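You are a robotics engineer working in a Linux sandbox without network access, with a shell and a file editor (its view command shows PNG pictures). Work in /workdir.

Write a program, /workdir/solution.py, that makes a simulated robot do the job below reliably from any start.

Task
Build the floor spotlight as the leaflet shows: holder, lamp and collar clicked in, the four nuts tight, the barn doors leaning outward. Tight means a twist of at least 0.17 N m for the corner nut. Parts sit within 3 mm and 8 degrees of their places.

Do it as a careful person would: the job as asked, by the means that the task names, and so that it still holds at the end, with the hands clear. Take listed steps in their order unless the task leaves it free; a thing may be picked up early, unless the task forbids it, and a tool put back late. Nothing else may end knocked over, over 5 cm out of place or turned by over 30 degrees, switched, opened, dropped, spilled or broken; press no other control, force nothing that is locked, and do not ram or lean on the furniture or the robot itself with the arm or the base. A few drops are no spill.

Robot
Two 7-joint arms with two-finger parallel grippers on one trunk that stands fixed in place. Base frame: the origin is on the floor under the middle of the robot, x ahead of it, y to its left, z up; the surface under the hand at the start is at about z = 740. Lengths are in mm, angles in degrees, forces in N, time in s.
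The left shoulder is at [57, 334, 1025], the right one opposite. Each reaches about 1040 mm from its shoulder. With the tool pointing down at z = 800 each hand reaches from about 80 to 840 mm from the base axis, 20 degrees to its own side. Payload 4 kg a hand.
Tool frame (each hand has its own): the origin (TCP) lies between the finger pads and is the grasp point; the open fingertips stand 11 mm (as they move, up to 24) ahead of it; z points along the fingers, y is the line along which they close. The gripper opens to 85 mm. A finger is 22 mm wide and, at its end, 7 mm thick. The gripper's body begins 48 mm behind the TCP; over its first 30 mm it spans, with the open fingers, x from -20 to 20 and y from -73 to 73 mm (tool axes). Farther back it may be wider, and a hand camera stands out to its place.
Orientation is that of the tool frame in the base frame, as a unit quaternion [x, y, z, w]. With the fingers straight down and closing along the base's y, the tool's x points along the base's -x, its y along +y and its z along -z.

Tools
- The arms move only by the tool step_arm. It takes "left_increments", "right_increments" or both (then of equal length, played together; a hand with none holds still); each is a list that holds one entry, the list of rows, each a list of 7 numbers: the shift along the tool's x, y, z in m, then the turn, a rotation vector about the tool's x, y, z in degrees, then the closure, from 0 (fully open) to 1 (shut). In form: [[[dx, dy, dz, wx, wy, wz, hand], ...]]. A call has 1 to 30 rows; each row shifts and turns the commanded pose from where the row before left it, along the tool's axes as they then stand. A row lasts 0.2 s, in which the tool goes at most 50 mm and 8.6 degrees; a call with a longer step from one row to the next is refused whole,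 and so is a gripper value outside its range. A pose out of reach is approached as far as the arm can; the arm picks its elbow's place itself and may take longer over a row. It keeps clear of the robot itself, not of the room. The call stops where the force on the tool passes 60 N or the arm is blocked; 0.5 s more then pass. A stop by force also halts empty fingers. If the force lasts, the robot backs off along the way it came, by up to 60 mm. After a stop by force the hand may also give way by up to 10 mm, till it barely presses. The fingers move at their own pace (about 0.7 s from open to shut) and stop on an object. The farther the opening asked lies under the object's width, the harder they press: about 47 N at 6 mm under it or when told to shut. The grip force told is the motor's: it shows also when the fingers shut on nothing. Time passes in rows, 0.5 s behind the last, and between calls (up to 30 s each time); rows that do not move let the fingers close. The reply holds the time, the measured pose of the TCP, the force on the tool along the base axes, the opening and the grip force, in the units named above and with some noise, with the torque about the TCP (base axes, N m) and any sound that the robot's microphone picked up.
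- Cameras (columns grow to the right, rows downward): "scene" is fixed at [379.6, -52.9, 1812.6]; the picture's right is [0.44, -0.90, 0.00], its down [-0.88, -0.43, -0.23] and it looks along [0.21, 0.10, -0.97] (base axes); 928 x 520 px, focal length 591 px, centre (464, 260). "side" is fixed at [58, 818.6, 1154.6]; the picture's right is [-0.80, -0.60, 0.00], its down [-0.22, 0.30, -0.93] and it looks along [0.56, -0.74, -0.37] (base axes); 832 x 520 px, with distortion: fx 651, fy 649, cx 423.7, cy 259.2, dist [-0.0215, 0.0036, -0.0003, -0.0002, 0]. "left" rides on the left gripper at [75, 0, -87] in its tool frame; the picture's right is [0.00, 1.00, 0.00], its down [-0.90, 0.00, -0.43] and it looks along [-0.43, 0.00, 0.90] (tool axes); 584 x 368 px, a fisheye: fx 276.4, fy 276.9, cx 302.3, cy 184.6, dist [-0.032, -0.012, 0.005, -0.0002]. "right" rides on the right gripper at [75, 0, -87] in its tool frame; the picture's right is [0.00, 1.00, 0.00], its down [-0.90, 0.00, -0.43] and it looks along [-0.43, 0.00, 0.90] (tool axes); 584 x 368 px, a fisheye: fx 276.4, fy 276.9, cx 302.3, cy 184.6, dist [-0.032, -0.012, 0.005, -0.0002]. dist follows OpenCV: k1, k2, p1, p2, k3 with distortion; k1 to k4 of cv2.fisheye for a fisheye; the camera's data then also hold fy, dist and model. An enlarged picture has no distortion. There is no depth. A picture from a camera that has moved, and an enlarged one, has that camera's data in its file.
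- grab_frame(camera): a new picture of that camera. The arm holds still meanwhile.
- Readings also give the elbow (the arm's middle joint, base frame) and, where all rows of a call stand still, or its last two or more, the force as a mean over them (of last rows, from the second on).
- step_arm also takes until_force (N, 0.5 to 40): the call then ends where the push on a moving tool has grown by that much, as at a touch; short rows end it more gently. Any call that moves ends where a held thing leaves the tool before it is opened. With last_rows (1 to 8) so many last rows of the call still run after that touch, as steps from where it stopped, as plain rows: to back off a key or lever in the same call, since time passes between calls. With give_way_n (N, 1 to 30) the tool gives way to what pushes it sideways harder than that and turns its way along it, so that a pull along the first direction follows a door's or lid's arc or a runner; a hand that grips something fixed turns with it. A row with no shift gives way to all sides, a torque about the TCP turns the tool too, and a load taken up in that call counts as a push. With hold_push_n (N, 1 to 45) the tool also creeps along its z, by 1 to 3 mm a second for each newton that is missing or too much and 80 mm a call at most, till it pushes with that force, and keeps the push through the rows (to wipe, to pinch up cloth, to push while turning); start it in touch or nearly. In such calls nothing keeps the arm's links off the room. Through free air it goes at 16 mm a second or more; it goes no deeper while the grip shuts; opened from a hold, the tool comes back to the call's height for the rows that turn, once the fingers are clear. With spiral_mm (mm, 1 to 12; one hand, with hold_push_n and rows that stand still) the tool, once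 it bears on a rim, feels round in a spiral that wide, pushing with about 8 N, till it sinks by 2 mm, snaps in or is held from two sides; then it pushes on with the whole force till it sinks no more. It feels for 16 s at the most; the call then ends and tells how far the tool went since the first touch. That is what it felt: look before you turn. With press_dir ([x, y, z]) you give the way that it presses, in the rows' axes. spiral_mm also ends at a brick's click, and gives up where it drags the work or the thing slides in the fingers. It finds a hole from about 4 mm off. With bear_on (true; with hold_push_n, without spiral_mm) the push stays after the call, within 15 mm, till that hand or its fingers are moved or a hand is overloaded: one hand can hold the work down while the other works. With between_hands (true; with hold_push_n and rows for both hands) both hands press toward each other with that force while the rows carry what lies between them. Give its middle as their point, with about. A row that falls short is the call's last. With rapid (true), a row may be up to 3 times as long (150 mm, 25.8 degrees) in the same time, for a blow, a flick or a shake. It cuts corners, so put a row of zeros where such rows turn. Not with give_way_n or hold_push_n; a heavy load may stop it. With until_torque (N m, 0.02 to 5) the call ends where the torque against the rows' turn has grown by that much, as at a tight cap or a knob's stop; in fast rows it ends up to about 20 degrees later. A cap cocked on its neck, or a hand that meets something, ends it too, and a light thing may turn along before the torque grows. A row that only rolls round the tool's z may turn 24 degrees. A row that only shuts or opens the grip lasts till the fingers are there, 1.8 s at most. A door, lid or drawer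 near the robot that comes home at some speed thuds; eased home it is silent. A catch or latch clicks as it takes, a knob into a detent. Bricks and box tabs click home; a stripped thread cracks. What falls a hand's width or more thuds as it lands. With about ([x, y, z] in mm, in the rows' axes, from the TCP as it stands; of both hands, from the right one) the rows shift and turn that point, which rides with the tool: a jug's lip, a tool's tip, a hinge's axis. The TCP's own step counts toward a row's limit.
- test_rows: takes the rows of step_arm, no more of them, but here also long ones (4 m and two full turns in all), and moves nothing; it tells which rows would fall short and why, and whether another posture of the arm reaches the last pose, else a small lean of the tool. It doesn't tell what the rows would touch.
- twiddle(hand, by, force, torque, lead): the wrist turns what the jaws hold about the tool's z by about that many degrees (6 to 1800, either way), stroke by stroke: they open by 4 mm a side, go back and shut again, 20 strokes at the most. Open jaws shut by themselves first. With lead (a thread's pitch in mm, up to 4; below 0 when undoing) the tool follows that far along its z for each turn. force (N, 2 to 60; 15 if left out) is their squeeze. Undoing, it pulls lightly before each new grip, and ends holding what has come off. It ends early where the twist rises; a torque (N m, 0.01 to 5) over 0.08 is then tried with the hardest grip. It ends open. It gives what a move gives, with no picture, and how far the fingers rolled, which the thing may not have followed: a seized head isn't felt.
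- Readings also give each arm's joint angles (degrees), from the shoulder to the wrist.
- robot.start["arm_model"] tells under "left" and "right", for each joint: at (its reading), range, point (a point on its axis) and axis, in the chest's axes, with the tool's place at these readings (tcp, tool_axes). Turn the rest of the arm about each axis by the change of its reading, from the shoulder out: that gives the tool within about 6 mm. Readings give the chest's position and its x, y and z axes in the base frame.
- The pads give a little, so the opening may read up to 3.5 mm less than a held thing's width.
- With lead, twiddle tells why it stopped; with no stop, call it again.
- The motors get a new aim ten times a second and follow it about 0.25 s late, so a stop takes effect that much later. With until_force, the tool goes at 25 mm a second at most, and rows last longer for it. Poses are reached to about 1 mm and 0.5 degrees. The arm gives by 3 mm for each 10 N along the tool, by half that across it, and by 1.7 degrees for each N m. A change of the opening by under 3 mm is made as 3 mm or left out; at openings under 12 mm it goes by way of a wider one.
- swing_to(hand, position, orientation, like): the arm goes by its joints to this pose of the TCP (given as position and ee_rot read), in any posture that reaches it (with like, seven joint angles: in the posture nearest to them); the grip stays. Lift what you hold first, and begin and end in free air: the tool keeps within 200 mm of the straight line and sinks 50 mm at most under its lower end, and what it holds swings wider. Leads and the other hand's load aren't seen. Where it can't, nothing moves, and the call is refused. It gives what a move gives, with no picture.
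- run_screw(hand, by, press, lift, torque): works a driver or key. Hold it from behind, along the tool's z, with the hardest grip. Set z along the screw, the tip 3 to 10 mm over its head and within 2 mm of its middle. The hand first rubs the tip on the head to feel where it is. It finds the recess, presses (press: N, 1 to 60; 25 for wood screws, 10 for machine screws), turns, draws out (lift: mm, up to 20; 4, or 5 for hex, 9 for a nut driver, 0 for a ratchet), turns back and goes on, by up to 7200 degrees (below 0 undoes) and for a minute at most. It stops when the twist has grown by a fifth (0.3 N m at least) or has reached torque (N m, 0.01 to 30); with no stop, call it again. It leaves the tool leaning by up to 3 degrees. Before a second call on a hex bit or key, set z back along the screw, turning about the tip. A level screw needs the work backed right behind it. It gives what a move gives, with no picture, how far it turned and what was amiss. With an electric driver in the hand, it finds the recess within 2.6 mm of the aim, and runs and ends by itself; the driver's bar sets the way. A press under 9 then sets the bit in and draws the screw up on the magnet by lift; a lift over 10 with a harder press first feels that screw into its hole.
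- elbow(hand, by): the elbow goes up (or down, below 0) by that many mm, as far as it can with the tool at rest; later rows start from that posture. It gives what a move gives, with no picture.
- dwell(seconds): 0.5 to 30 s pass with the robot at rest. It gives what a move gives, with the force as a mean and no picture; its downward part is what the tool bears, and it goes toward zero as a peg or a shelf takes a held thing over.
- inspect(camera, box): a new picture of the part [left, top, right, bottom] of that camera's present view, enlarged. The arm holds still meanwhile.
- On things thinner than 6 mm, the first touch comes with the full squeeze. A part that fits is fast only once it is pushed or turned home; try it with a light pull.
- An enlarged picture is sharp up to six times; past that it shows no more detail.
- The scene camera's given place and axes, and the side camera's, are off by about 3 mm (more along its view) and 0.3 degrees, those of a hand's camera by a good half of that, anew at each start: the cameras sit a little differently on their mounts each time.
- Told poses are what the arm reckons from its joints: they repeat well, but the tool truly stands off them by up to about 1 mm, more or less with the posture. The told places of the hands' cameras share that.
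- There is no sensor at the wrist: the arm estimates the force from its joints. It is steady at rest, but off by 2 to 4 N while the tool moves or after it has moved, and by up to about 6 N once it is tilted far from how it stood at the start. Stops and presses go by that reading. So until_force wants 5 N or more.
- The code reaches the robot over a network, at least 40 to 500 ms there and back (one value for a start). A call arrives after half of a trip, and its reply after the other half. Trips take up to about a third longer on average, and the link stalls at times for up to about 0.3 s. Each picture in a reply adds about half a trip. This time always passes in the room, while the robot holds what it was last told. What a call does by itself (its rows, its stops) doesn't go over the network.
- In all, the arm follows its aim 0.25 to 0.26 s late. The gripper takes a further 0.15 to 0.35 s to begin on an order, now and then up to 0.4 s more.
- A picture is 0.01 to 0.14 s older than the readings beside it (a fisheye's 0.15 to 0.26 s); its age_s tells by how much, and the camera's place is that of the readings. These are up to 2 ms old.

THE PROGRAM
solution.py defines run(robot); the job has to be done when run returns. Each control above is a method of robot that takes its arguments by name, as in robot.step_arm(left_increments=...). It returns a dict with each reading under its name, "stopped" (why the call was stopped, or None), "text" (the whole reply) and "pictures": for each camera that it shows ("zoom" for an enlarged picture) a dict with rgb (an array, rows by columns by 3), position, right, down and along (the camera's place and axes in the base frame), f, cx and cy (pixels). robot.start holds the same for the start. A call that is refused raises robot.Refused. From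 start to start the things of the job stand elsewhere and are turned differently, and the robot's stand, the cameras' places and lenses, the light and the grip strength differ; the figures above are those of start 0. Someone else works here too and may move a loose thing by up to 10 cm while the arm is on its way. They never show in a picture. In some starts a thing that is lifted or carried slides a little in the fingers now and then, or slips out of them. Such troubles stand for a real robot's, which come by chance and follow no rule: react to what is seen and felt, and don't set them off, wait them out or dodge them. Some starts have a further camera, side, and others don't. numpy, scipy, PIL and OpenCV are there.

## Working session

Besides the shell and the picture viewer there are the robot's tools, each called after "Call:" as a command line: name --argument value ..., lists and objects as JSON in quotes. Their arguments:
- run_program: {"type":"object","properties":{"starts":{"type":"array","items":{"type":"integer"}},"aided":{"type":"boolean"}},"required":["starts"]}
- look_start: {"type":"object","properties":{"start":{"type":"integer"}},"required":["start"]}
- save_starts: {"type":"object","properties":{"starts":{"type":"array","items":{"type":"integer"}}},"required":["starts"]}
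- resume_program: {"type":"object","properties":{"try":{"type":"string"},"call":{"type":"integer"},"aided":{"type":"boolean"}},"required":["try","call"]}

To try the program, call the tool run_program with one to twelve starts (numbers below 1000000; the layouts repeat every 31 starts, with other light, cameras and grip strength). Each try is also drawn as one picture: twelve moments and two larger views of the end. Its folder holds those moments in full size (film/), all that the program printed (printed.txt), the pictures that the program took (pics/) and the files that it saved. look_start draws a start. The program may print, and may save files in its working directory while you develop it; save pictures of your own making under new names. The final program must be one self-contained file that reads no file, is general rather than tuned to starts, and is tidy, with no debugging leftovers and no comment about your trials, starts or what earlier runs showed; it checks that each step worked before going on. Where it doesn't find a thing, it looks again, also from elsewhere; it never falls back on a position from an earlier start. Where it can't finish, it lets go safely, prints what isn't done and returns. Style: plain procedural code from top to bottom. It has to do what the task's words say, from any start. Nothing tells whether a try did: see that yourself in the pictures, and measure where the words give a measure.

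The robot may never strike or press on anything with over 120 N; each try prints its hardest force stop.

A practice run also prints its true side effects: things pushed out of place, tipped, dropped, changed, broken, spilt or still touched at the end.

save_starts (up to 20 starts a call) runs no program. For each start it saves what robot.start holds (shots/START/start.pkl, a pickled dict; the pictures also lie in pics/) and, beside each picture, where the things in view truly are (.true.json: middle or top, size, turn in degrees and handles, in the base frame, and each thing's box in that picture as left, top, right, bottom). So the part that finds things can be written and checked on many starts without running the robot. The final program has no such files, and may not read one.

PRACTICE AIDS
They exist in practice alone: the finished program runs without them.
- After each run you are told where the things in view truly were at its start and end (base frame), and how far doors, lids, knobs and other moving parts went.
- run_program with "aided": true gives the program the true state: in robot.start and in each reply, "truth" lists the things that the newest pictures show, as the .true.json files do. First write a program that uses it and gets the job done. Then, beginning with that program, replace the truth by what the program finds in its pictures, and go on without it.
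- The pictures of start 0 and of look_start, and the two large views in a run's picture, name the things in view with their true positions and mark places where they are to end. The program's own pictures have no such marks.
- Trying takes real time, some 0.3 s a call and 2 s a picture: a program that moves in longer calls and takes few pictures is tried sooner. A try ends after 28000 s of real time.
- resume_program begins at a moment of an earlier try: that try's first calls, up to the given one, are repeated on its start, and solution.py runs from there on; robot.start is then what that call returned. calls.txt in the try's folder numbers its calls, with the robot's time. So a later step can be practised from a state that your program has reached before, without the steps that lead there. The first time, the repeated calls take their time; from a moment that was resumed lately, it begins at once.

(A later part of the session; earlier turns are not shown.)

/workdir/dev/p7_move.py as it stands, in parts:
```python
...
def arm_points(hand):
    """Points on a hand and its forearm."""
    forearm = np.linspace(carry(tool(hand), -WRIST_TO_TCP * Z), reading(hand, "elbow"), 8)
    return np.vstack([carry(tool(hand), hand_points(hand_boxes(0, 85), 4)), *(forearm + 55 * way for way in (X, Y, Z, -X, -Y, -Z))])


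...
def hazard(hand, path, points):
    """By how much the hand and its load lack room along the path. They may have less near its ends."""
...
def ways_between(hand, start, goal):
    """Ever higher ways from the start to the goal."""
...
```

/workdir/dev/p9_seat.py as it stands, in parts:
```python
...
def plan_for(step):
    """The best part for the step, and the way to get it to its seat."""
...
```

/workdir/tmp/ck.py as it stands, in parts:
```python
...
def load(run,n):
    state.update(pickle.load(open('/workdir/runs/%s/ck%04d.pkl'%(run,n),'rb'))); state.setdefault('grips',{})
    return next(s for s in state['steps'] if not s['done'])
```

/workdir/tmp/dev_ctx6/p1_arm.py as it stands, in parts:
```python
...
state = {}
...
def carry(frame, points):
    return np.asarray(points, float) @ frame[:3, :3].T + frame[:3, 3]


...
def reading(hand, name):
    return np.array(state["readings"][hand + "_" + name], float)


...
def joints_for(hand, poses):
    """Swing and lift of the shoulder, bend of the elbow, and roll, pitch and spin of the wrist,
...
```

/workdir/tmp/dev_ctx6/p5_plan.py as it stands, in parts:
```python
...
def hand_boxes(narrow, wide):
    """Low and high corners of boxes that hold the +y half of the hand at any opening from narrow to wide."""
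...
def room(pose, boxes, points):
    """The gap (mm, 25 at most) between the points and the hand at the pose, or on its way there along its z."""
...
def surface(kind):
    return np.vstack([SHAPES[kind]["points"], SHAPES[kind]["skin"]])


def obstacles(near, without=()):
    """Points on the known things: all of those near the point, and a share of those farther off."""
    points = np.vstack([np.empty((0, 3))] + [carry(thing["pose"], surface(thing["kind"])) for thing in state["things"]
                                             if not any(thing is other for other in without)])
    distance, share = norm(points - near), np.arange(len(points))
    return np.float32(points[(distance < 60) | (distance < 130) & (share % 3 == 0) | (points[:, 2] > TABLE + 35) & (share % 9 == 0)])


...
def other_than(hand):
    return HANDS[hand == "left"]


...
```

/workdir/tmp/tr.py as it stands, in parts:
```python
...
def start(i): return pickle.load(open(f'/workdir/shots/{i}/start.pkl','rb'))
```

```bash
cd /workdir && cat dev/harness.py; cat tmp/x_d.py; cat tmp/ej.py; cat dev/lg.sh; cat tmp/ck.py
```

```text
# ======== development harness
import pickle, time, os, traceback, re
np.set_printoptions(precision=2, suppress=True, linewidth=220)
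H = {"calls": 0, "t0": time.time(), "n": 0}
LOG = open("log.txt", "a", buffering=1)
def say(*a): print(*a, file=LOG)
def f3(v): return "[" + " ".join("%.1f" % x for x in np.ravel(v)) + "]"
_call = call
def call(control, **a):
    try: r = _call(control, **a)
    except state["robot"].Refused as e:
        say("  !! REFUSED", control, e); H["refused"] = H.get("refused", 0) + 1
        if H["refused"] > 2: raise KeyboardInterrupt
        raise
    H["calls"] += 1
    if r.get("truth"): H["truth"] = r["truth"]
    special = {k: v for k, v in a.items() if not k.endswith("increments") and k not in ("box", "press_dir")}
    if control == "step_arm": h = "left" if "left_increments" in a else "right"
    else: h = a.get("hand")
    if control in ("twiddle", "swing_to") or control == "step_arm" and (special or r["stopped"]) or re.search("heard", r["text"]):
        text = " | ".join(l for l in r["text"].split("\n") if l.strip() and not re.match(r"(time|left_|right_|chest|truth|\w+ joints allow)", l))[:600]
        say("   #%d t%.0f" % (H["calls"], r["time"]), control, special, *( (f3(r[h + "_position"]), "F", f3(r[h + "_ft_force"]), "w", r[h + "_grip_width"]) if h else ()), text)
    return r
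def overlay(thing, pose, picture, blockers, name):
    im = np.clip(picture["image"][..., ::-1] / 255, 0, 1) ** 0.7 * 255; im = np.ascontiguousarray(im.astype(np.uint8)); sh = SHAPES[thing["kind"]]
    for u in project(picture, carry(pose, sh["points"][visible_edges(sh, pose, picture, blockers, 500)])): cv2.circle(im, (int(u[0] * 16), int(u[1] * 16)), 10, (0, 0, 255), -1, cv2.LINE_AA, 4)
    return im
_locate = locate
def locate(thing, pictures, reach, play, *a, **k):
    t0 = time.time(); pose, score = _locate(thing, pictures, reach, play, *a, **k); H["n"] += 1
    m = middle_of(SHAPES[thing["kind"]]); name = "o%04d_%03d.jpg" % (H["calls"], H["n"])
    say("   locate", thing["kind"], "%.2f" % score, "at", f3(carry(pose, m)), "moved", f3(carry(pose, m) - centre_of(thing)), f3(turn_vector(pose @ inv(thing["pose"]))), name, "%.1fs" % (time.time() - t0))
    near = [x for x in H.get("truth", []) if thing["kind"].split()[-1] in x["name"] and "centre" in x]
    if near and thing["kind"] != "chassis":
        x = min(near, key=lambda x: norm(x["centre"] - carry(pose, m))); say("        truth off", f3(x["centre"] - carry(pose, m)), "tilt", x.get("tilt"), "mine %.0f" % angle_between(pose[:3, 2], Z), "yaw", x.get("yaw"), "mine %.0f" % heading(pose[:3, 0]))
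    cv2.imwrite(name, np.hstack([overlay(thing, pose, picture, blockers_of(thing), name) for picture in pictures]), [1, 85])
    return pose, score
def describe(way):
    t = way["pose"] @ way["grip"]["frame"] if "pose" in way else np.eye(4)
    return "%s lean%.0f w%.0f gap%.0f gc%.1f" % (way["hand"], angle_between(t[:3, 2], -Z), way["grip"]["width"], way.get("gap", 0), way["grip"]["cost"])
_plan_for = plan_for
def plan_for(*a, **k):
    t0 = time.time(); plan, thing = _plan_for(*a, **k)
    say("  plan %.1f" % plan["cost"], *[key + ":" + describe(plan[key]) for key in ("first", "last", "down") if key in plan], "taken w%.0f" % plan["taken"]["width"] if "taken" in plan else "", "%.1fs" % (time.time() - t0))
    return plan, thing
_hazard = hazard
def hazard(*a):
    H.setdefault("haz", []).append(_hazard(*a)); return H["haz"][-1]
_travel = travel
def travel(hand, goal, *a, **k):
    H["haz"] = []; t0 = state["readings"]["time"]; _travel(hand, goal, *a, **k); t = tool(hand)
    say("   travel", hand, f3(goal[:3, 3]), "ways", len(H["haz"]), "lack %.0f" % min(H["haz"]), "err", f3(t[:3, 3] - goal[:3, 3]), f3(turn_vector(t @ inv(goal))), "q3 %.0f" % reading(hand, "joint angles")[2], "%.0fs" % (state["readings"]["time"] - t0))
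_set_grip = set_grip
def set_grip(hand, width):
    w = _set_grip(hand, width)
    if width == 0: say("   shut", hand, w, "F", f3(reading(hand, "ft_force")))
    return w
_line = line
def line(hand, pose, *a, **k):
    r = _line(hand, pose, *a, **k); t = tool(hand)
    say("     line", hand, "err", f3(t[:3, 3] - pose[:3, 3]), f3(turn_vector(t @ inv(pose)))); return r
def traced(name):
    f = globals()[name]
    def g(*a, **k):
        say("  >", name, "#%d t%.0f real%.0f" % (H["calls"], state.get("readings", {}).get("time", 0), time.time() - H["t0"]))
        try: return f(*a, **k)
        except Trouble as e: say("  !!", name, e); raise
    globals()[name] = g
for name in TRACED:
    if name in globals(): traced(name)
_advance = advance
def advance(step, *a, **k):
    pickle.dump({k: v for k, v in state.items() if k not in ("robot", "grips")}, open("ck%04d.pkl" % H["calls"], "wb"))
    n = [s is step for s in state["steps"]].index(True); say("STEP", n, step["kind"], "#%d" % H["calls"])
    if STOP is not None and n >= STOP or state["troubles"] > globals().get("MOST", 9) or time.time() - H["t0"] > globals().get("LIMIT", 9e9): raise KeyboardInterrupt
    return _advance(step, *a, **k)
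_begin = begin
def begin(robot):
    if RESUME:
        state.update(pickle.load(open(RESUME, "rb")), robot=robot, grips={}); H["calls"] = int(RESUME[-8:-4])
        state["readings"].update(robot.start)
        if "steps" not in state:
            for t in state["things"]:
                if "seat" not in t: t["survey"] = 1
            state.update(clicks=2, troubles=0, steps=[{**step, "clicks": sum(bool(o["push"]) for o in STEPS[:i + 1]) * bool(step["push"]), "done": i < 9} for i, step in enumerate(STEPS)])
        for mine, step in zip(state["steps"], STEPS): mine.update(step)
    else: _begin(robot)
    only = globals().get("ONLY", {}).get(int(os.getcwd().split("start")[-1]))
    if only:
        for i, s in enumerate(state["steps"]):
            s["done"] = s["done"] or i not in only
            if s["push"]: s["clicks"] = state["clicks"] + sum(bool(o["push"]) and not o["done"] for o in state["steps"][:i + 1])
_run = run
def run(robot):
    try: _run(robot)
    except KeyboardInterrupt: pass
    except Exception: traceback.print_exc(file=LOG); print(traceback.format_exc()[-500:])
    print("calls", H["calls"], "sim %.0f" % state["readings"]["time"], "real %.0f" % (time.time() - H["t0"]), "cpu %.0f" % time.process_time(), "steps", sum(s["done"] for s in state["steps"]))
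MOST=5; LIMIT=5400
_call2=call
def call(control,**a):
    r=_call2(control,**a)
    if H.get("tight") is not None and control=="step_arm": H["tight"].append(r[H["hand"]+"_torque"][2])
    return r
_ht=holds_twist
def holds_twist(hand,poses):
    H["tight"]=[]; H["hand"]=hand; r=_ht(hand,poses); say("   holds",r,H["tight"][:8],H["tight"][10:]); H["tight"]=None; return r
exec(open('/workdir/tmp/ck.py').read())
dev=[];
for d in sorted(glob.glob('/workdir/runs/%s_start*'%sys.argv[1])):
    out=[]; last={h:False for h in HANDS}
    for f in sorted(glob.glob(d+'/ck*.pkl')):
        state.update(pickle.load(open(f,'rb')))
        st=next((s['kind'] for s in state['steps'] if not s['done']),'')
        for h in HANDS:
            q=reading(h,'joint angles'); m=joints_for(h,tool(h))
            e=state['shoulder'][h]+UPPER_ARM*links('ZY',*np.radians(m[:2]))[:,2]; dev.append((norm(e-reading(h,'elbow')),e[2]-reading(h,'elbow')[2],*np.abs(q)))
            flip=q[5]<0
            if flip!=last[h]: out.append('%s%s@%s(%s)'%(h[0],'-' if flip else '+',f[-8:-4].lstrip('0'),st[:4]))
            last[h]=flip
    print(d.split('start')[-1],' '.join(out))
print(np.percentile(dev,[50,90,97,99.5,100],axis=0)); print(state['readings']['arm_model']['left']['range'])
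#!/bin/bash
# lg.sh run from-call to-call [width]: log excerpt without line records
awk -v a=$2 -v b=$3 '{ if (match($0,/#[0-9]+/)) n=substr($0,RSTART+1,RLENGTH-1)+0; if (n>=a && n<=b) print }' /workdir/runs/$1/log.txt | grep -v "${5:-^     line}" | sed -e 's/  */ /g' -e "s/'//g" | cut -c1-${4:-190}
import glob,sys,pickle,time
for f in sorted(glob.glob('/workdir/dev/p[1-9]_*.py')): exec(open(f).read())
np.set_printoptions(precision=1,suppress=True,linewidth=200)
def load(run,n):
    state.update(pickle.load(open('/workdir/runs/%s/ck%04d.pkl'%(run,n),'rb'))); state.setdefault('grips',{})
    return next(s for s in state['steps'] if not s['done'])
```

```bash
cd /workdir && export OMP_NUM_THREADS=1 OPENBLAS_NUM_THREADS=1; python3 tmp/ej.py 030
```

```text
0 r-@258(louv) r+@265(louv) r-@297(plai) r+@304(plai)
1 r-@131(lamp) r+@158(lamp)
13 r-@325(louv) r+@332(louv) r-@364(plai) r+@373(plai) r-@542(plai) r+@596(plai)
16 r-@320(louv) r+@328(louv) r-@362(plai) r+@370(plai) r-@1158(leaf) r+@1165(leaf) r-@1232(leaf) r+@1244(leaf)
17 r-@261(louv) r+@268(louv) r-@300(plai) r+@308(plai) r-@379(moun) r+@386(moun) r-@1055(leaf) r+@1062(leaf)
19 l-@172(lamp) l+@200(lamp) l-@298(louv) l+@305(louv) r-@337(plai) r+@345(plai)
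21 l-@345(plai) l+@352(plai) l-@384(moun) l+@907(filt) l-@992(filt) l+@1002(filt)
24 l-@101(lamp) l+@129(lamp) l-@225(louv) l+@232(louv) l-@345(moun) l+@352(moun) l-@634(nut) l+@737(nut) l-@1042(leaf) l+@1048(leaf)
27 l-@199(lamp) l+@227(lamp) r-@354(plai) r+@361(plai) r-@1135(leaf) r+@1158(leaf)
3 r-@267(louv) r+@274(louv) r-@307(plai) r+@354(plai)
5 l-@45(hold) l+@49(hold) l-@201(ring) l+@205(ring) r-@277(louv) r+@285(louv) r-@317(plai) r+@363(plai) r-@1066(leaf)
8 
[[ 41.9   3.   42.7  23.7  22.1 101.9  10.3  60.8  13.2]
 [116.6  29.4  77.9  63.3  43.2 103.6  42.6  79.6  79.7]
 [177.4  74.4  86.4  71.9  64.2 115.1  90.   89.3 110.5]
 [282.1 173.6  90.3  86.6  88.  125.1 165.6 100.4 165.2]
 [397.8 307.4  98.2  98.4 126.2 133.9 174.6 115.1 175.5]]
[[-175.0, 175.0], [-126.0, 126.0], [-175.0, 175.0], [2.0, 145.0], [-175.0, 175.0], [-117.0, 117.0], [-175.0, 175.0]]
```

```bash
cd /workdir && dev/lg.sh 030_start5 1040 1100 330 | grep -v "truth off" | head -60
```

```text
STEP 16 leaf #1041
 plan 0.0 last:left lean63 w3 gap16 gc0.7 0.0s
 > put_home #1041 t2006 real3178
 travel left [754.5 71.8 954.3] ways 2 lack 0 err [-0.2 0.5 0.3] [0.0 0.1 0.2] q3 -21 9s
 > call_witness #1043 t2015 real3190
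 travel right [626.9 -5.6 1038.4] ways 1 lack 0 err [-0.4 0.6 0.6] [-0.0 0.2 0.2] q3 -14 7s
 locate mount 0.90 at [709.2 21.3 860.3] moved [-0.3 -0.3 -0.2] [-0.1 0.1 0.0] o1048_219.jpg 0.1s
 locate collar 0.82 at [709.3 21.2 873.8] moved [0.1 0.0 -0.2] [0.0 0.0 -0.1] o1050_220.jpg 0.1s
 travel right [669.0 -116.9 958.7] ways 1 lack 0 err [0.0 -0.3 -0.5] [0.2 0.1 -0.0] q3 2 5s
 locate collar 0.91 at [710.0 22.2 874.1] moved [0.7 1.0 0.4] [-0.0 -0.0 -0.0] o1053_221.jpg 0.1s
 locate collar 0.86 at [707.5 21.9 873.9] moved [-1.8 0.7 0.2] [0.0 -0.0 -0.0] o1055_222.jpg 0.1s
 locate leaf 0.74 at [754.1 28.4 930.3] moved [0.7 -0.6 1.7] [-0.1 1.3 0.0] o1055_223.jpg 0.2s
 > feel_in #1055 t2035 real3219
 #1057 t2038 step_arm {until_force: 8} [753.6 72.9 944.0] F [0.4 0.0 1.7] w 2.4 
 #1059 t2044 step_arm {until_force: 6} [753.5 72.5 925.6] F [-0.3 -0.4 3.5] w 2.4 stopped in row 16 (left hand): the force on the tool changed by as much as was asked; the commanded pose now lies on the rows line, as far along as the tool got
 #1060 t2046 step_arm {until_force: 9} [753.5 72.9 925.5] F [0.1 -0.8 3.1] w 2.4 stopped in row 7 (left hand): the force on the tool changed by as much as was asked; the commanded pose now lies on the rows line, as far along as the tool got
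 > check_seat #1062 t2049 real3249
 locate collar 0.91 at [710.1 22.4 874.0] moved [0.8 1.2 0.2] [0.0 -0.0 0.0] o1064_224.jpg 0.1s
 locate collar 0.82 at [707.3 21.1 873.5] moved [-2.8 -1.3 -0.5] [-0.0 -0.0 -0.1] o1066_225.jpg 0.1s
 locate leaf 0.51 at [755.3 28.2 901.2] moved [1.9 -0.4 1.1] [1.5 2.9 1.0] o1066_226.jpg 0.1s
 locate leaf 0.80 at [756.2 29.0 900.7] moved [1.6 0.2 1.2] [-0.5 2.7 0.0] o1066_227.jpg 0.1s
 locate leaf 0.80 at [756.2 29.0 900.7] moved [0.4 0.0 1.9] [-0.0 -0.7 0.0] o1066_228.jpg 0.0s
 locate leaf 0.48 at [754.0 27.0 902.9] moved [1.2 -0.9 0.7] [3.5 2.0 3.4] o1066_229.jpg 0.0s
STEP 16 leaf #1066
STEP 17 leaf #1066
 plan 8.4 first:left lean0 w30 gap25 gc1.2 taken w3 3.6s
 travel right [197.0 -706.0 960.0] ways 1 lack 0 err [-0.1 0.2 0.5] [-0.1 0.1 -0.0] q3 75 14s
 travel left [753.3 499.4 863.8] ways 1 lack 0 err [-1.1 -0.2 0.2] [-0.2 -0.3 0.0] q3 21 6s
 > refine #1071 t2076 real3274
 locate leaf 0.88 at [753.7 473.7 743.3] moved [-0.1 0.8 -0.6] [0.0 0.1 0.1] o1073_230.jpg 0.1s
STEP 17 leaf #1073
 plan 5.5 first:left lean8 w30 gap25 gc1.3 taken w3 3.6s
 travel left [753.5 480.6 866.7] ways 1 lack 0 err [-0.4 0.2 -0.8] [-0.0 0.2 0.3] q3 7 7s
 > refine #1076 t2090 real3286
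 locate leaf 0.81 at [753.2 473.4 742.1] moved [-0.5 -0.3 -1.3] [-0.0 0.0 -0.1] o1078_231.jpg 0.1s
STEP 17 leaf #1078
 plan 5.5 first:left lean8 w30 gap25 gc1.3 taken w3 3.5s
 > pick_up #1078 t2091 real3292
 travel left [753.0 490.6 796.2] ways 1 lack 0 err [0.1 -0.3 1.0] [0.0 0.2 -0.0] q3 7 1s
 locate leaf 0.74 at [753.4 473.4 742.4] moved [0.3 -0.0 0.3] [0.1 0.0 0.0] o1082_232.jpg 0.0s
 #1084 t2102 step_arm {until_force: 8} [753.5 495.5 765.8] F [1.2 -0.4 3.2] w 38.5 
 shut left 29.9 F [-0.8 0.0 3.9]
 locate leaf 0.70 at [753.5 473.2 781.9] moved [-0.3 0.0 -0.4] [-0.4 0.5 -0.2] o1088_233.jpg 0.1s
STEP 17 leaf #1088
 plan 5.4 first:left lean180 w30 gap0 gc1.3 taken w3 0.7s
 > pass_over #1088 t2107 real3306
 travel left [419.6 -48.8 981.4] ways 2 lack 0 err [0.9 -1.5 0.1] [-0.2 -0.1 0.1] q3 -18 6s
 locate leaf 0.73 at [430.9 -80.4 980.4] moved [0.0 1.1 0.1] [0.6 0.3 0.1] o1091_234.jpg 0.0s
 travel right [480.9 -142.5 1062.0] ways 1 lack 0 err [-0.2 -0.6 0.6] [0.6 0.0 -0.0] q3 46 6s
 locate leaf 0.76 at [431.2 -79.1 981.0] moved [0.3 1.1 0.6] [0.2 -0.2 0.2] o1096_235.jpg 0.0s
 #1099 t2129 step_arm {until_force: 8} [451.4 -99.3 1001.2] F [0.5 -2.0 0.2] w 12.8 
 shut right 2.4 F [0.6 -2.0 0.3]
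 travel left [197.0 706.0 960.0] ways 1 lack 0 err [-0.2 0.0 -0.2] [-0.0 0.3 0.0] q3 41 5s
```

```bash
cd /workdir && grep -n "swing_to\|REFUSED" runs/030_start24/log.txt | cut -c1-400; dev/lg.sh 030_start24 930 1090 200 | grep -v "truth off" | head -150
```

```text
338:   #268 t462 swing_to {'hand': 'right', 'position': [197.0, -706.0, 960.0], 'like': [-69.97654950994725, 17.651837627561065, 0.0, 102.15629828741469, -0.0, 60.19186408502424, -0.02345049005275344], 'orientation': [0.8191520442889917, -0.5735764363510462, -5.015859645267623e-17, -3.5121427342182706e-17]} [196.9 -705.8 960.0] F [2.3 -0.3 2.1] w 85.2 
691:   #671 t1206 swing_to {'hand': 'left', 'position': [628.8279683825932, 11.668062340893165, 922.6951165950784], 'like': [29.243633903309306, 53.94931488174593, 0.0, 43.4052305171438, 0.0, 82.64545460111027, -139.9999083594635], 'orientation': [0.5681577939033053, 0.8229196323013135, -3.472311435693614e-17, 5.0402386904863604e-17]} [628.4 11.8 922.9] F [0.4 2.1 0.5] w 29.2 
1062:   #1085 t1983 swing_to {'hand': 'left', 'position': [675.6936593917574, 234.03960710859118, 971.5250179781304], 'like': [-18.71694068710987, 66.23667826815465, 0.0, 56.29989612559534, -71.26420134847528, 99.96367762823334, 80.83648216176563], 'orientation': [0.7077327819916305, -0.2931525168369744, 0.24598416875659646, 0.5938583163412473]} [675.8 234.1 971.7] F [-1.0 -1.0 3.0] w 84.8 
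1113:   #1134 t2075 swing_to {'hand': 'left', 'position': [677.1574190575009, 233.04645858875483, 970.846061600621], 'like': [-18.592861236743698, 66.44440318730747, 0.0, 55.93700816796843, -71.3624278740657, 99.91421446868921, 80.653204445365], 'orientation': [0.7077327819916305, -0.2931525168369744, 0.24598416875659646, 0.5938583163412473]} [677.2 233.2 971.0] F [-0.8 -0.3 3.9] w 84.8 
1165:   #1184 t2166 swing_to {'hand': 'left', 'position': [677.3802676734759, 233.08522691101558, 971.1441377408203], 'like': [-18.58984387031692, 66.44923901384666, 0.0, 55.860851765857795, -71.3760095463867, 99.93458355219406, 80.58376785907228], 'orientation': [0.7077327819916305, -0.2931525168369744, 0.24598416875659646, 0.5938583163412473]} [677.6 232.9 970.9] F [-3.4 -3.1 2.4] w 84.8 
 #931 t1688 step_arm {until_force: 8} [523.0 -478.6 778.0] F [1.1 -0.1 1.5] w 12.8 
 shut right 4.0 F [1.3 -0.9 0.1]
 locate filter 0.84 at [548.7 -482.6 792.0] moved [0.1 0.4 -0.3] [0.0 0.3 -0.1] o0935_195.jpg 0.1s
STEP 15 filter #935
 plan 0.0 last:right lean0 w4 gap7 gc0.7 0.0s
 > put_home #935 t1692 real2914
 travel right [643.3 -40.1 939.3] ways 2 lack 0 err [0.1 -0.2 -0.2] [-0.1 0.3 -0.2] q3 -46 5s
 locate filter 0.89 at [668.6 -44.3 912.7] moved [-0.2 -0.1 0.1] [0.1 0.2 -0.1] o0938_196.jpg 0.1s
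 locate mount 0.86 at [669.0 -44.2 861.2] moved [0.1 0.1 0.1] [0.0 -0.0 0.1] o0940_197.jpg 0.1s
 #942 t1702 step_arm {until_force: 10} [643.9 -40.0 939.1] F [-0.3 1.0 2.6] w 4.0 
 locate collar 0.77 at [668.8 -44.1 874.7] moved [-0.2 -0.2 0.2] [-0.0 -0.0 -0.3] o0944_198.jpg 0.1s
 locate filter 0.85 at [669.3 -44.0 913.3] moved [-0.1 0.0 0.1] [-0.1 -0.0 0.1] o0944_199.jpg 0.1s
 > feel_in #944 t1703 real2930
 #946 t1705 step_arm {until_force: 8} [643.7 -39.4 931.5] F [-0.1 -0.4 2.2] w 4.0 
 #948 t1709 step_arm {until_force: 6} [643.4 -40.3 918.6] F [1.2 0.5 2.6] w 4.0 stopped in row 13 (right hand): the force on the tool changed by as much as was asked; the commanded pose now lies on th
 > check_seat #950 t1712 real2946
 locate collar 0.81 at [669.0 -44.1 875.1] moved [0.2 -0.1 0.4] [0.0 0.0 0.0] o0952_200.jpg 0.1s
 locate filter 0.81 at [668.7 -44.3 892.0] moved [-0.2 -0.2 -0.7] [-0.4 -0.2 0.1] o0952_201.jpg 0.0s
 locate filter 0.81 at [668.7 -44.3 892.0] moved [0.2 -0.0 -0.6] [-0.6 -0.3 0.2] o0952_202.jpg 0.0s
STEP 15 filter #952
STEP 16 leaf #952
 > make_sure #952 t1713 real2948
 > study #952 t1713 real2948
 travel right [197.0 -706.0 960.0] ways 1 lack 0 err [-0.2 -0.4 0.3] [0.0 0.3 -0.0] q3 -18 7s
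 travel left [636.7 343.0 922.0] ways 1 lack 0 err [0.0 -1.2 0.7] [0.1 0.1 -0.0] q3 1 4s
 travel left [632.0 256.1 922.0] ways 1 lack 0 err [-0.1 0.0 -0.2] [-0.2 -0.2 -0.1] q3 18 2s
STEP 16 leaf #962
 > make_sure #962 t1732 real2967
 > study #962 t1732 real2967
 travel left [864.0 310.6 901.3] ways 1 lack 0 err [-0.1 1.1 -0.2] [0.2 0.1 0.0] q3 -5 3s
 travel left [857.1 223.8 901.3] ways 1 lack 0 err [0.2 -0.2 -0.1] [-0.3 -0.1 -0.1] q3 24 2s
STEP 16 leaf #969
 > make_sure #969 t1740 real2975
 > study #969 t1740 real2975
 travel left [197.0 706.0 960.0] ways 1 lack 0 err [0.5 0.2 -0.1] [-0.3 0.1 0.0] q3 36 7s
 travel right [741.3 -22.2 914.1] ways 2 lack 0 err [0.3 0.2 0.7] [0.1 -0.2 -0.1] q3 -29 8s
 travel right [772.4 -103.5 914.1] ways 3 lack 0 err [-0.1 0.1 -0.7] [-0.0 -0.0 -0.1] q3 -49 4s
STEP 16 leaf #980
 > make_sure #980 t1765 real2995
 > study #980 t1765 real2995
 travel right [197.0 -706.0 960.0] ways 1 lack 0 err [0.4 -0.3 1.0] [0.0 -0.2 -0.0] q3 -32 6s
 travel left [777.6 410.2 914.1] ways 1 lack 0 err [0.2 -0.5 0.3] [-0.2 0.2 -0.0] q3 -11 6s
 travel left [782.0 323.2 914.1] ways 1 lack 0 err [0.7 1.5 -0.2] [0.2 0.1 0.4] q3 13 2s
STEP 16 leaf #990
 plan 10.8 first:left lean20 w30 gap25 gc1.1 taken w3 8.0s
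 travel left [822.1 361.5 860.1] ways 1 lack 0 err [0.5 -0.4 -0.1] [0.2 0.1 -0.2] q3 8 2s
 > refine #992 t1794 real3025
 locate leaf 0.81 at [836.4 365.5 743.6] moved [-0.1 -0.0 -0.5] [0.0 -0.1 0.0] o0994_203.jpg 0.1s
STEP 16 leaf #994
 plan 7.6 first:left lean17 w30 gap25 gc1.3 taken w3 4.6s
 > pick_up #994 t1795 real3031
 travel left [848.0 369.4 794.7] ways 1 lack 0 err [0.4 -0.4 0.7] [-0.0 -0.2 -0.2] q3 7 1s
 locate leaf 0.74 at [836.4 366.1 743.6] moved [0.0 0.6 0.0] [0.0 -0.1 0.2] o0998_204.jpg 0.0s
 #1000 t1806 step_arm {until_force: 8} [856.2 372.4 764.7] F [-1.4 -3.8 1.9] w 38.4 
 shut left 30.0 F [-0.8 -2.7 2.8]
 locate leaf 0.73 at [836.1 366.0 782.3] moved [-0.5 -0.1 -0.1] [0.2 -0.1 0.4] o1004_205.jpg 0.0s
STEP 16 leaf #1004
 plan 7.3 first:left lean180 w30 gap0 gc1.3 taken w3 0.7s
 > pass_over #1004 t1811 real3047
 travel left [450.2 102.9 975.9] ways 1 lack 0 err [-0.5 1.3 -0.3] [0.1 -0.1 -0.1] q3 -15 5s
 locate leaf 0.81 at [429.7 81.3 979.6] moved [0.2 0.0 -0.0] [-0.0 0.1 -0.2] o1007_206.jpg 0.0s
 travel right [438.2 -2.7 1079.0] ways 1 lack 0 err [-0.5 0.3 -1.3] [-0.1 0.3 -0.1] q3 -50 5s
 locate leaf 0.65 at [430.0 82.2 980.2] moved [0.4 0.8 0.6] [0.2 -0.1 -0.0] o1011_207.jpg 0.0s
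 #1014 t1830 step_arm {until_force: 8} [429.8 48.8 1018.6] F [1.6 0.0 3.0] w 13.6 
 shut right 2.4 F [1.4 -0.2 3.0]
 travel left [197.0 706.0 960.0] ways 1 lack 0 err [-0.4 -0.7 -0.9] [-0.3 -0.2 0.0] q3 16 4s
STEP 16 leaf #1019
 plan 0.0 last:right lean50 w3 gap23 gc0.8 0.0s
 > put_home #1019 t1840 real3084
 travel right [720.1 -84.4 967.3] ways 1 lack 0 err [-0.2 -0.1 0.2] [0.0 0.1 -0.2] q3 -22 4s
 > call_witness #1020 t1844 real3089
 travel left [586.0 -17.6 1039.4] ways 1 lack 0 err [-0.2 0.1 1.0] [0.2 -0.0 -0.2] q3 -5 7s
 locate mount 0.78 at [669.0 -45.8 860.1] moved [0.0 -1.6 -1.1] [0.0 0.1 -0.2] o1025_208.jpg 0.1s
 locate collar 0.80 at [669.0 -45.6 873.6] moved [-0.0 0.1 -0.3] [-0.0 -0.0 0.0] o1027_209.jpg 0.1s
 travel left [628.1 93.7 959.7] ways 1 lack 0 err [-0.4 0.4 0.4] [-0.4 0.3 0.2] q3 -9 4s
 locate collar 0.87 at [668.9 -45.2 874.9] moved [-0.1 0.4 1.3] [-0.1 0.0 0.1] o1030_210.jpg 0.1s
 locate collar 0.87 at [669.2 -43.0 874.5] moved [0.2 2.6 0.9] [-0.0 -0.0 0.1] o1032_211.jpg 0.1s
 locate leaf 0.70 at [711.5 -52.6 929.0] moved [-0.4 -1.6 -1.5] [0.6 1.2 0.0] o1032_212.jpg 0.2s
 > feel_in #1032 t1862 real3116
 #1034 t1866 step_arm {until_force: 8} [719.6 -84.1 959.9] F [4.0 -0.4 4.5] w 2.0 
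 #1036 t1871 step_arm {until_force: 6} [719.7 -84.3 940.3] F [2.1 -2.6 3.9] w 2.0 stopped in row 18 (right hand): the force on the tool changed by as much as was asked; the commanded pose now lies on 
 > check_seat #1038 t1873 real3141
 locate collar 0.85 at [669.1 -45.8 874.5] moved [0.1 -0.3 0.9] [-0.2 0.0 0.1] o1040_213.jpg 0.1s
 locate collar 0.85 at [669.5 -43.2 874.6] moved [0.4 2.7 0.1] [0.0 -0.0 -0.0] o1042_214.jpg 0.1s
 locate leaf 0.60 at [714.0 -53.9 902.3] moved [1.9 -1.0 1.6] [-1.0 4.9 -2.3] o1042_215.jpg 0.0s
 locate leaf 0.67 at [714.8 -53.5 901.5] moved [1.4 -0.3 1.4] [0.4 2.5 -0.1] o1042_216.jpg 0.0s
 locate leaf 0.67 at [714.8 -53.5 901.5] moved [0.2 -0.1 2.1] [-0.2 -0.8 -0.1] o1042_217.jpg 0.0s
 locate leaf 0.54 at [714.0 -51.7 902.7] moved [2.2 1.1 1.4] [-0.5 3.9 -0.7] o1042_218.jpg 0.0s
STEP 16 leaf #1042
STEP 17 leaf #1042
 plan 10.5 first:left lean48 w30 gap2 gc1.2 taken w3 3.7s
 travel right [197.0 -706.0 960.0] ways 1 lack 0 err [-0.2 -0.1 -0.4] [0.1 -0.2 0.1] q3 -14 10s
 travel left [780.8 56.8 835.0] ways 7 lack 2 err [-0.5 -0.2 -0.1] [-0.2 -0.0 -0.2] q3 -73 6s
 > refine #1046 t1894 real3162
 locate leaf 0.83 at [810.2 -43.1 745.0] moved [0.2 -0.9 0.9] [0.0 0.0 0.0] o1048_219.jpg 0.1s
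STEP 17 leaf #1048
 plan 7.5 first:left lean48 w30 gap2 gc1.2 taken w3 3.6s
 > pick_up #1048 t1896 real3167
 travel left [795.7 6.1 785.1] ways 1 lack 0 err [0.1 0.2 -0.7] [-0.1 0.0 -0.0] q3 -72 1s
 locate leaf 0.88 at [810.3 -43.0 744.9] moved [0.1 0.1 -0.1] [0.1 0.0 0.0] o1052_220.jpg 0.0s
 #1054 t1906 step_arm {until_force: 8} [802.5 -14.7 763.9] F [-1.7 -1.5 4.5] w 38.0 
 shut left 30.0 F [-0.8 -1.3 3.8]
 locate leaf 0.90 at [810.2 -42.8 783.2] moved [-0.2 -0.1 -0.8] [-0.4 0.2 0.2] o1058_221.jpg 0.0s
STEP 17 leaf #1058
 plan 5.0 first:left lean180 w30 gap0 gc1.2 taken w3 0.7s
 > pass_over #1058 t1911 real3181
 #1059 t1916 step_arm {} [512.0 -49.5 993.0] F [-1.2 0.6 4.2] w 30.0 heard: pop, thud, thud
 travel left [511.4 -48.3 993.1] ways 10 lack 0 err [0.6 -1.2 -0.1] [-0.1 0.1 -0.1] q3 -75 5s
 locate leaf 0.76 at [520.3 -81.3 979.6] moved [-0.3 -0.0 -0.4] [0.6 0.5 0.3] o1061_222.jpg 0.0s
 travel right [545.4 -186.4 1016.0] ways 1 lack 0 err [0.1 0.3 0.2] [0.1 -0.1 0.1] q3 -48 5s
 locate leaf 0.86 at [519.6 -81.5 979.3] moved [0.0 0.0 0.1] [0.1 -0.3 0.1] o1066_223.jpg 0.0s
 #1069 t1931 step_arm {until_force: 8} [531.5 -114.1 985.2] F [2.5 -3.3 5.6] w 13.2 
 shut right 2.4 F [2.6 -2.3 6.5]
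 travel left [197.0 706.0 960.0] ways 1 lack 0 err [-1.7 -0.7 0.6] [-0.1 -0.1 0.0] q3 -44 5s
STEP 17 leaf #1074
 plan 0.0 last:right lean38 w3 gap16 gc0.5 0.0s
 > put_home #1074 t1942 real3232
 travel right [668.7 9.8 961.6] ways 7 lack 0 err [-0.8 0.6 0.5] [-0.2 -0.4 0.0] q3 -6 6s
 > call_witness #1075 t1948 real3240
 travel left [557.5 202.4 971.5] ways 1 lack 0 err [0.5 1.0 -1.0] [0.1 -0.1 0.2] q3 -0 8s
 locate mount 0.77 at [669.8 -46.5 860.4] moved [0.8 -0.7 0.3] [-0.1 -0.0 -0.1] o1080_224.jpg 0.1s
 locate collar 0.23 at [671.5 -47.5 875.1] moved [1.7 -0.9 0.3] [0.0 0.0 1.0] o1082_225.jpg 0.1s
 #1085 t1983 swing_to {hand: left, position: [675.6936593917574, 234.03960710859118, 971.5250179781304], like: [-18.71694068710987, 66.23667826815465, 0.0, 56.29989612559534, -71.26420134847528, 99.96
 travel left [675.7 234.0 971.5] ways 2 lack 0 err [0.1 0.1 0.2] [0.0 -0.3 -0.0] q3 0 23s
 locate collar 0.20 at [670.0 -46.3 873.0] moved [0.1 0.2 -1.8] [0.0 0.0 0.0] o1087_226.jpg 0.1s
 locate collar 0.21 at [667.7 -48.6 874.9] moved [-2.1 -2.1 0.1] [0.0 -0.0 -0.0] o1089_227.jpg 0.1s
 locate leaf 0.43 at [675.8 -3.0 929.6] moved [-0.2 -0.2 0.3] [-0.1 -0.1 0.1] o1089_228.jpg 0.1s
 > feel_in #1089 t1986 real3292
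```

```bash
cd /workdir && export OMP_NUM_THREADS=1 OPENBLAS_NUM_THREADS=1; cat > tmp/a1.py <<'E'
exec(open('/workdir/tmp/ck.py').read())
step=load('030_start24',1058)
plan,thing=plan_for(step); hold=state['hold']; hand='left'
goal=plan['meeting']@hold['grip']['frame']; start=state['aim'][hand]
print(reading(hand,'joint angles'),joints_for(hand,start),reading(hand,'elbow'))
points = np.float32(np.vstack([obstacles(start[:3, 3], [thing]), obstacles(goal[:3, 3], [thing]), arm_points(other_than(hand))]))
allp=np.float32(np.vstack([carry(t['pose'],surface(t['kind'])) for t in state['things'] if 'seat' in t]))
for path in ways_between(hand,start,goal):
    lack=hazard(hand,[start]+path,points); print(lack,len(path))
    if lack<4: break
for p in path: print(p[:3,3],p[:3,2],p[:3,0],joints_for(hand,p),room(p,hand_boxes(30,30),allp),room(p,hand_boxes(30,30),points))
print(allp.max(0),allp.min(0))
E
python3 tmp/a1.py; grep -n "^1059\|^ *1059" runs/030_start24/calls.txt | cut -c1-300; ls runs/030_start24/film
```

```text
[ -5.   87.  -72.7  39.7  35.2  49.   58.2] [-10.5  73.6  41.1 -54.4  54.2  92.3] [ 477.   375.9 1053. ]
14181.906986238784 22
1035.1877389507283 16
5015.245031952052 22
1035.1877389507283 16
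547.6864716785791 23
808.7320236643384 16
15.803632401047398 24
174.7382947639747 16
6.232484479075239 25
0.0 17
[798.8  -3.6 827.7] [ 0.2 -0.7 -0.7] [ 0.2 -0.6  0.7] [ -9.6  70.6  43.5 -54.   55.2  92.2] -3.279876708984375 -3.275768280029297
[795.5   7.7 851.5] [ 0.2 -0.7 -0.7] [ 0.2 -0.6  0.7] [ -8.7  67.8  45.3 -53.5  56.4  91.9] -0.6272087097167969 -0.6272087097167969
[792.2  19.1 875.3] [ 0.2 -0.7 -0.7] [ 0.2 -0.6  0.7] [ -7.8  65.3  46.6 -52.8  57.8  91.3] 14.931827545166016 15.054183959960938
[788.8  30.4 899.2] [ 0.2 -0.7 -0.7] [ 0.2 -0.6  0.7] [ -6.9  62.8  47.5 -52.   59.4  90.5] 24.785259246826172 25.0
[785.5  41.8 923. ] [ 0.2 -0.7 -0.7] [ 0.2 -0.6  0.7] [ -6.   60.6  48.  -51.2  61.2  89.5] 25.0 25.0
[785.5  41.8 923. ] [ 0.2 -0.7 -0.7] [ 0.2 -0.6  0.7] [ -6.   60.6  48.  -51.2  61.2  89.5] 25.0 25.0
[747.1  34.  943.5] [ 0.2 -0.7 -0.6] [ 0.3 -0.6  0.8] [ -5.9  55.2  57.7 -55.8  61.   89.9] 24.92476463317871 25.0
[707.8  28.  962.7] [ 0.2 -0.8 -0.6] [ 0.3 -0.5  0.8] [ -5.9  50.   67.1 -60.2  60.7  90.2] 25.0 25.0
[667.6  23.6 980.5] [ 0.1 -0.8 -0.6] [ 0.4 -0.5  0.8] [ -5.9  45.   76.4 -64.5  60.5  90.5] 25.0 25.0
[626.5  20.8 996.4] [ 0.1 -0.8 -0.5] [ 0.5 -0.4  0.8] [ -5.8  39.9  85.5 -68.7  60.2  90.9] 25.0 25.0
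[ 584.5   19.6 1010.2] [ 0.1 -0.8 -0.5] [ 0.6 -0.4  0.7] [ -5.8  35.   94.5 -72.9  59.9  91.2] 25.0 25.0
[ 541.9   19.8 1021.5] [ 0.1 -0.9 -0.5] [ 0.6 -0.3  0.7] [ -5.8  30.1 103.5 -77.1  59.7  91.6] 25.0 25.0
[ 498.6   21.4 1030.2] [ 0.2 -0.9 -0.5] [ 0.7 -0.2  0.7] [ -5.7  25.2 112.4 -81.2  59.4  91.9] 25.0 25.0
[ 498.6   21.4 1030.2] [ 0.2 -0.9 -0.5] [ 0.7 -0.2  0.7] [ -5.7  25.2 112.4 -81.2  59.4  91.9] 25.0 25.0
[ 502.8   -1.8 1017.8] [ 0.2 -0.9 -0.5] [ 0.7 -0.2  0.7] [ -9.   27.2 111.9 -84.5  57.1  93.4] 25.0 25.0
[ 507.1  -25.  1005.4] [ 0.2 -0.9 -0.5] [ 0.7 -0.2  0.7] [-12.1  29.4 111.1 -87.7  55.   94.8] 25.0 25.0
[511.4 -48.3 993.1] [ 0.2 -0.9 -0.5] [ 0.7 -0.2  0.7] [-15.1  31.7 109.9  89.2 -53.1 -83.8] 25.0 25.0
[751.4  49.4 929. ] [ 586.5 -140.5  738.9]
1059:1059 1916.1 s step_arm
00_0s.png
01_57s.png
02_139s.png
03_220s.png
04_339s.png
05_655s.png
06_814s.png
07_1122s.png
08_1380s.png
09_1701s.png
10_2318s.png
11_2526s.png
```

```bash
cd /workdir && grep -n "!!\|heard" runs/030_start16/log.txt | cut -c1-220; grep -n "locate mount\|locate chassis" runs/030_start16/log.txt | awk '{print}' | sed -e 's/  */ /g' | cut -c1-120 | awk 'NR%1==0' | grep -v "moved \[-\?0\.[0-9] -\?0\.[0-9] " 
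```

```text
45:   #54 t103 step_arm {'hold_push_n': 22.0, 'spiral_mm': 2.5} [439.7 472.3 803.1] F [-0.2 0.4 0.7] w 23.5 the left tool went since the first touch: [-0.4, -0.4, -5.0] | heard: snap | stopped in row 8 (left hand): it sa
259:   #208 t387 step_arm {'hold_push_n': 30.0} [440.6 471.8 853.9] F [-0.5 0.5 30.2] w 0.0 heard: snap
268:  !! make_sure the ring is not where it was
801:  !! tighten the nut is not tight
928:   #1019 t1817 step_arm {'hold_push_n': 30.0} [424.0 475.4 906.6] F [-2.0 -2.3 28.2] w 54.7 heard: snap
1001:  !! make_sure the leaf is not where it was
32: locate chassis 0.63 at [440.0 472.2 805.9] moved [-0.3 -1.2 -0.2] [0.1 -0.1 -0.1] o0045_006.jpg 0.4s
410: locate chassis 0.76 at [439.6 470.6 805.4] moved [0.8 -1.4 0.1] [-0.1 0.0 -0.2] o0349_076.jpg 0.1s
423: locate chassis 0.74 at [439.7 470.7 805.4] moved [0.9 -1.3 0.1] [-0.0 -0.0 -0.2] o0360_079.jpg 0.2s
424: locate chassis 0.69 at [439.5 472.1 806.0] moved [-0.2 1.4 0.6] [-0.0 -0.0 0.1] o0362_080.jpg 0.2s
459: locate chassis 0.66 at [440.1 472.4 806.2] moved [0.8 1.3 0.9] [0.1 0.0 0.0] o0392_088.jpg 0.3s
532: locate mount 0.75 at [802.5 298.3 747.7] moved [-0.4 -2.1 -0.9] [-0.4 0.0 -0.1] o0451_105.jpg 0.1s
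617: locate mount 0.81 at [440.4 472.9 860.5] moved [1.0 -0.2 0.0] [-0.0 0.0 -0.0] o0515_125.jpg 0.1s
798: locate mount 0.73 at [423.6 475.6 860.5] moved [-16.4 1.4 0.5] [0.0 -0.0 -8.1] o0904_169.jpg 0.1s
806: locate mount 0.67 at [424.7 475.7 860.2] moved [1.0 0.1 -0.3] [0.0 -0.0 -0.2] o0912_171.jpg 0.1s
1062: locate mount 0.81 at [424.3 474.9 859.7] moved [0.5 -1.1 -0.7] [-0.1 -0.0 -0.0] o1140_215.jpg 0.1s
```

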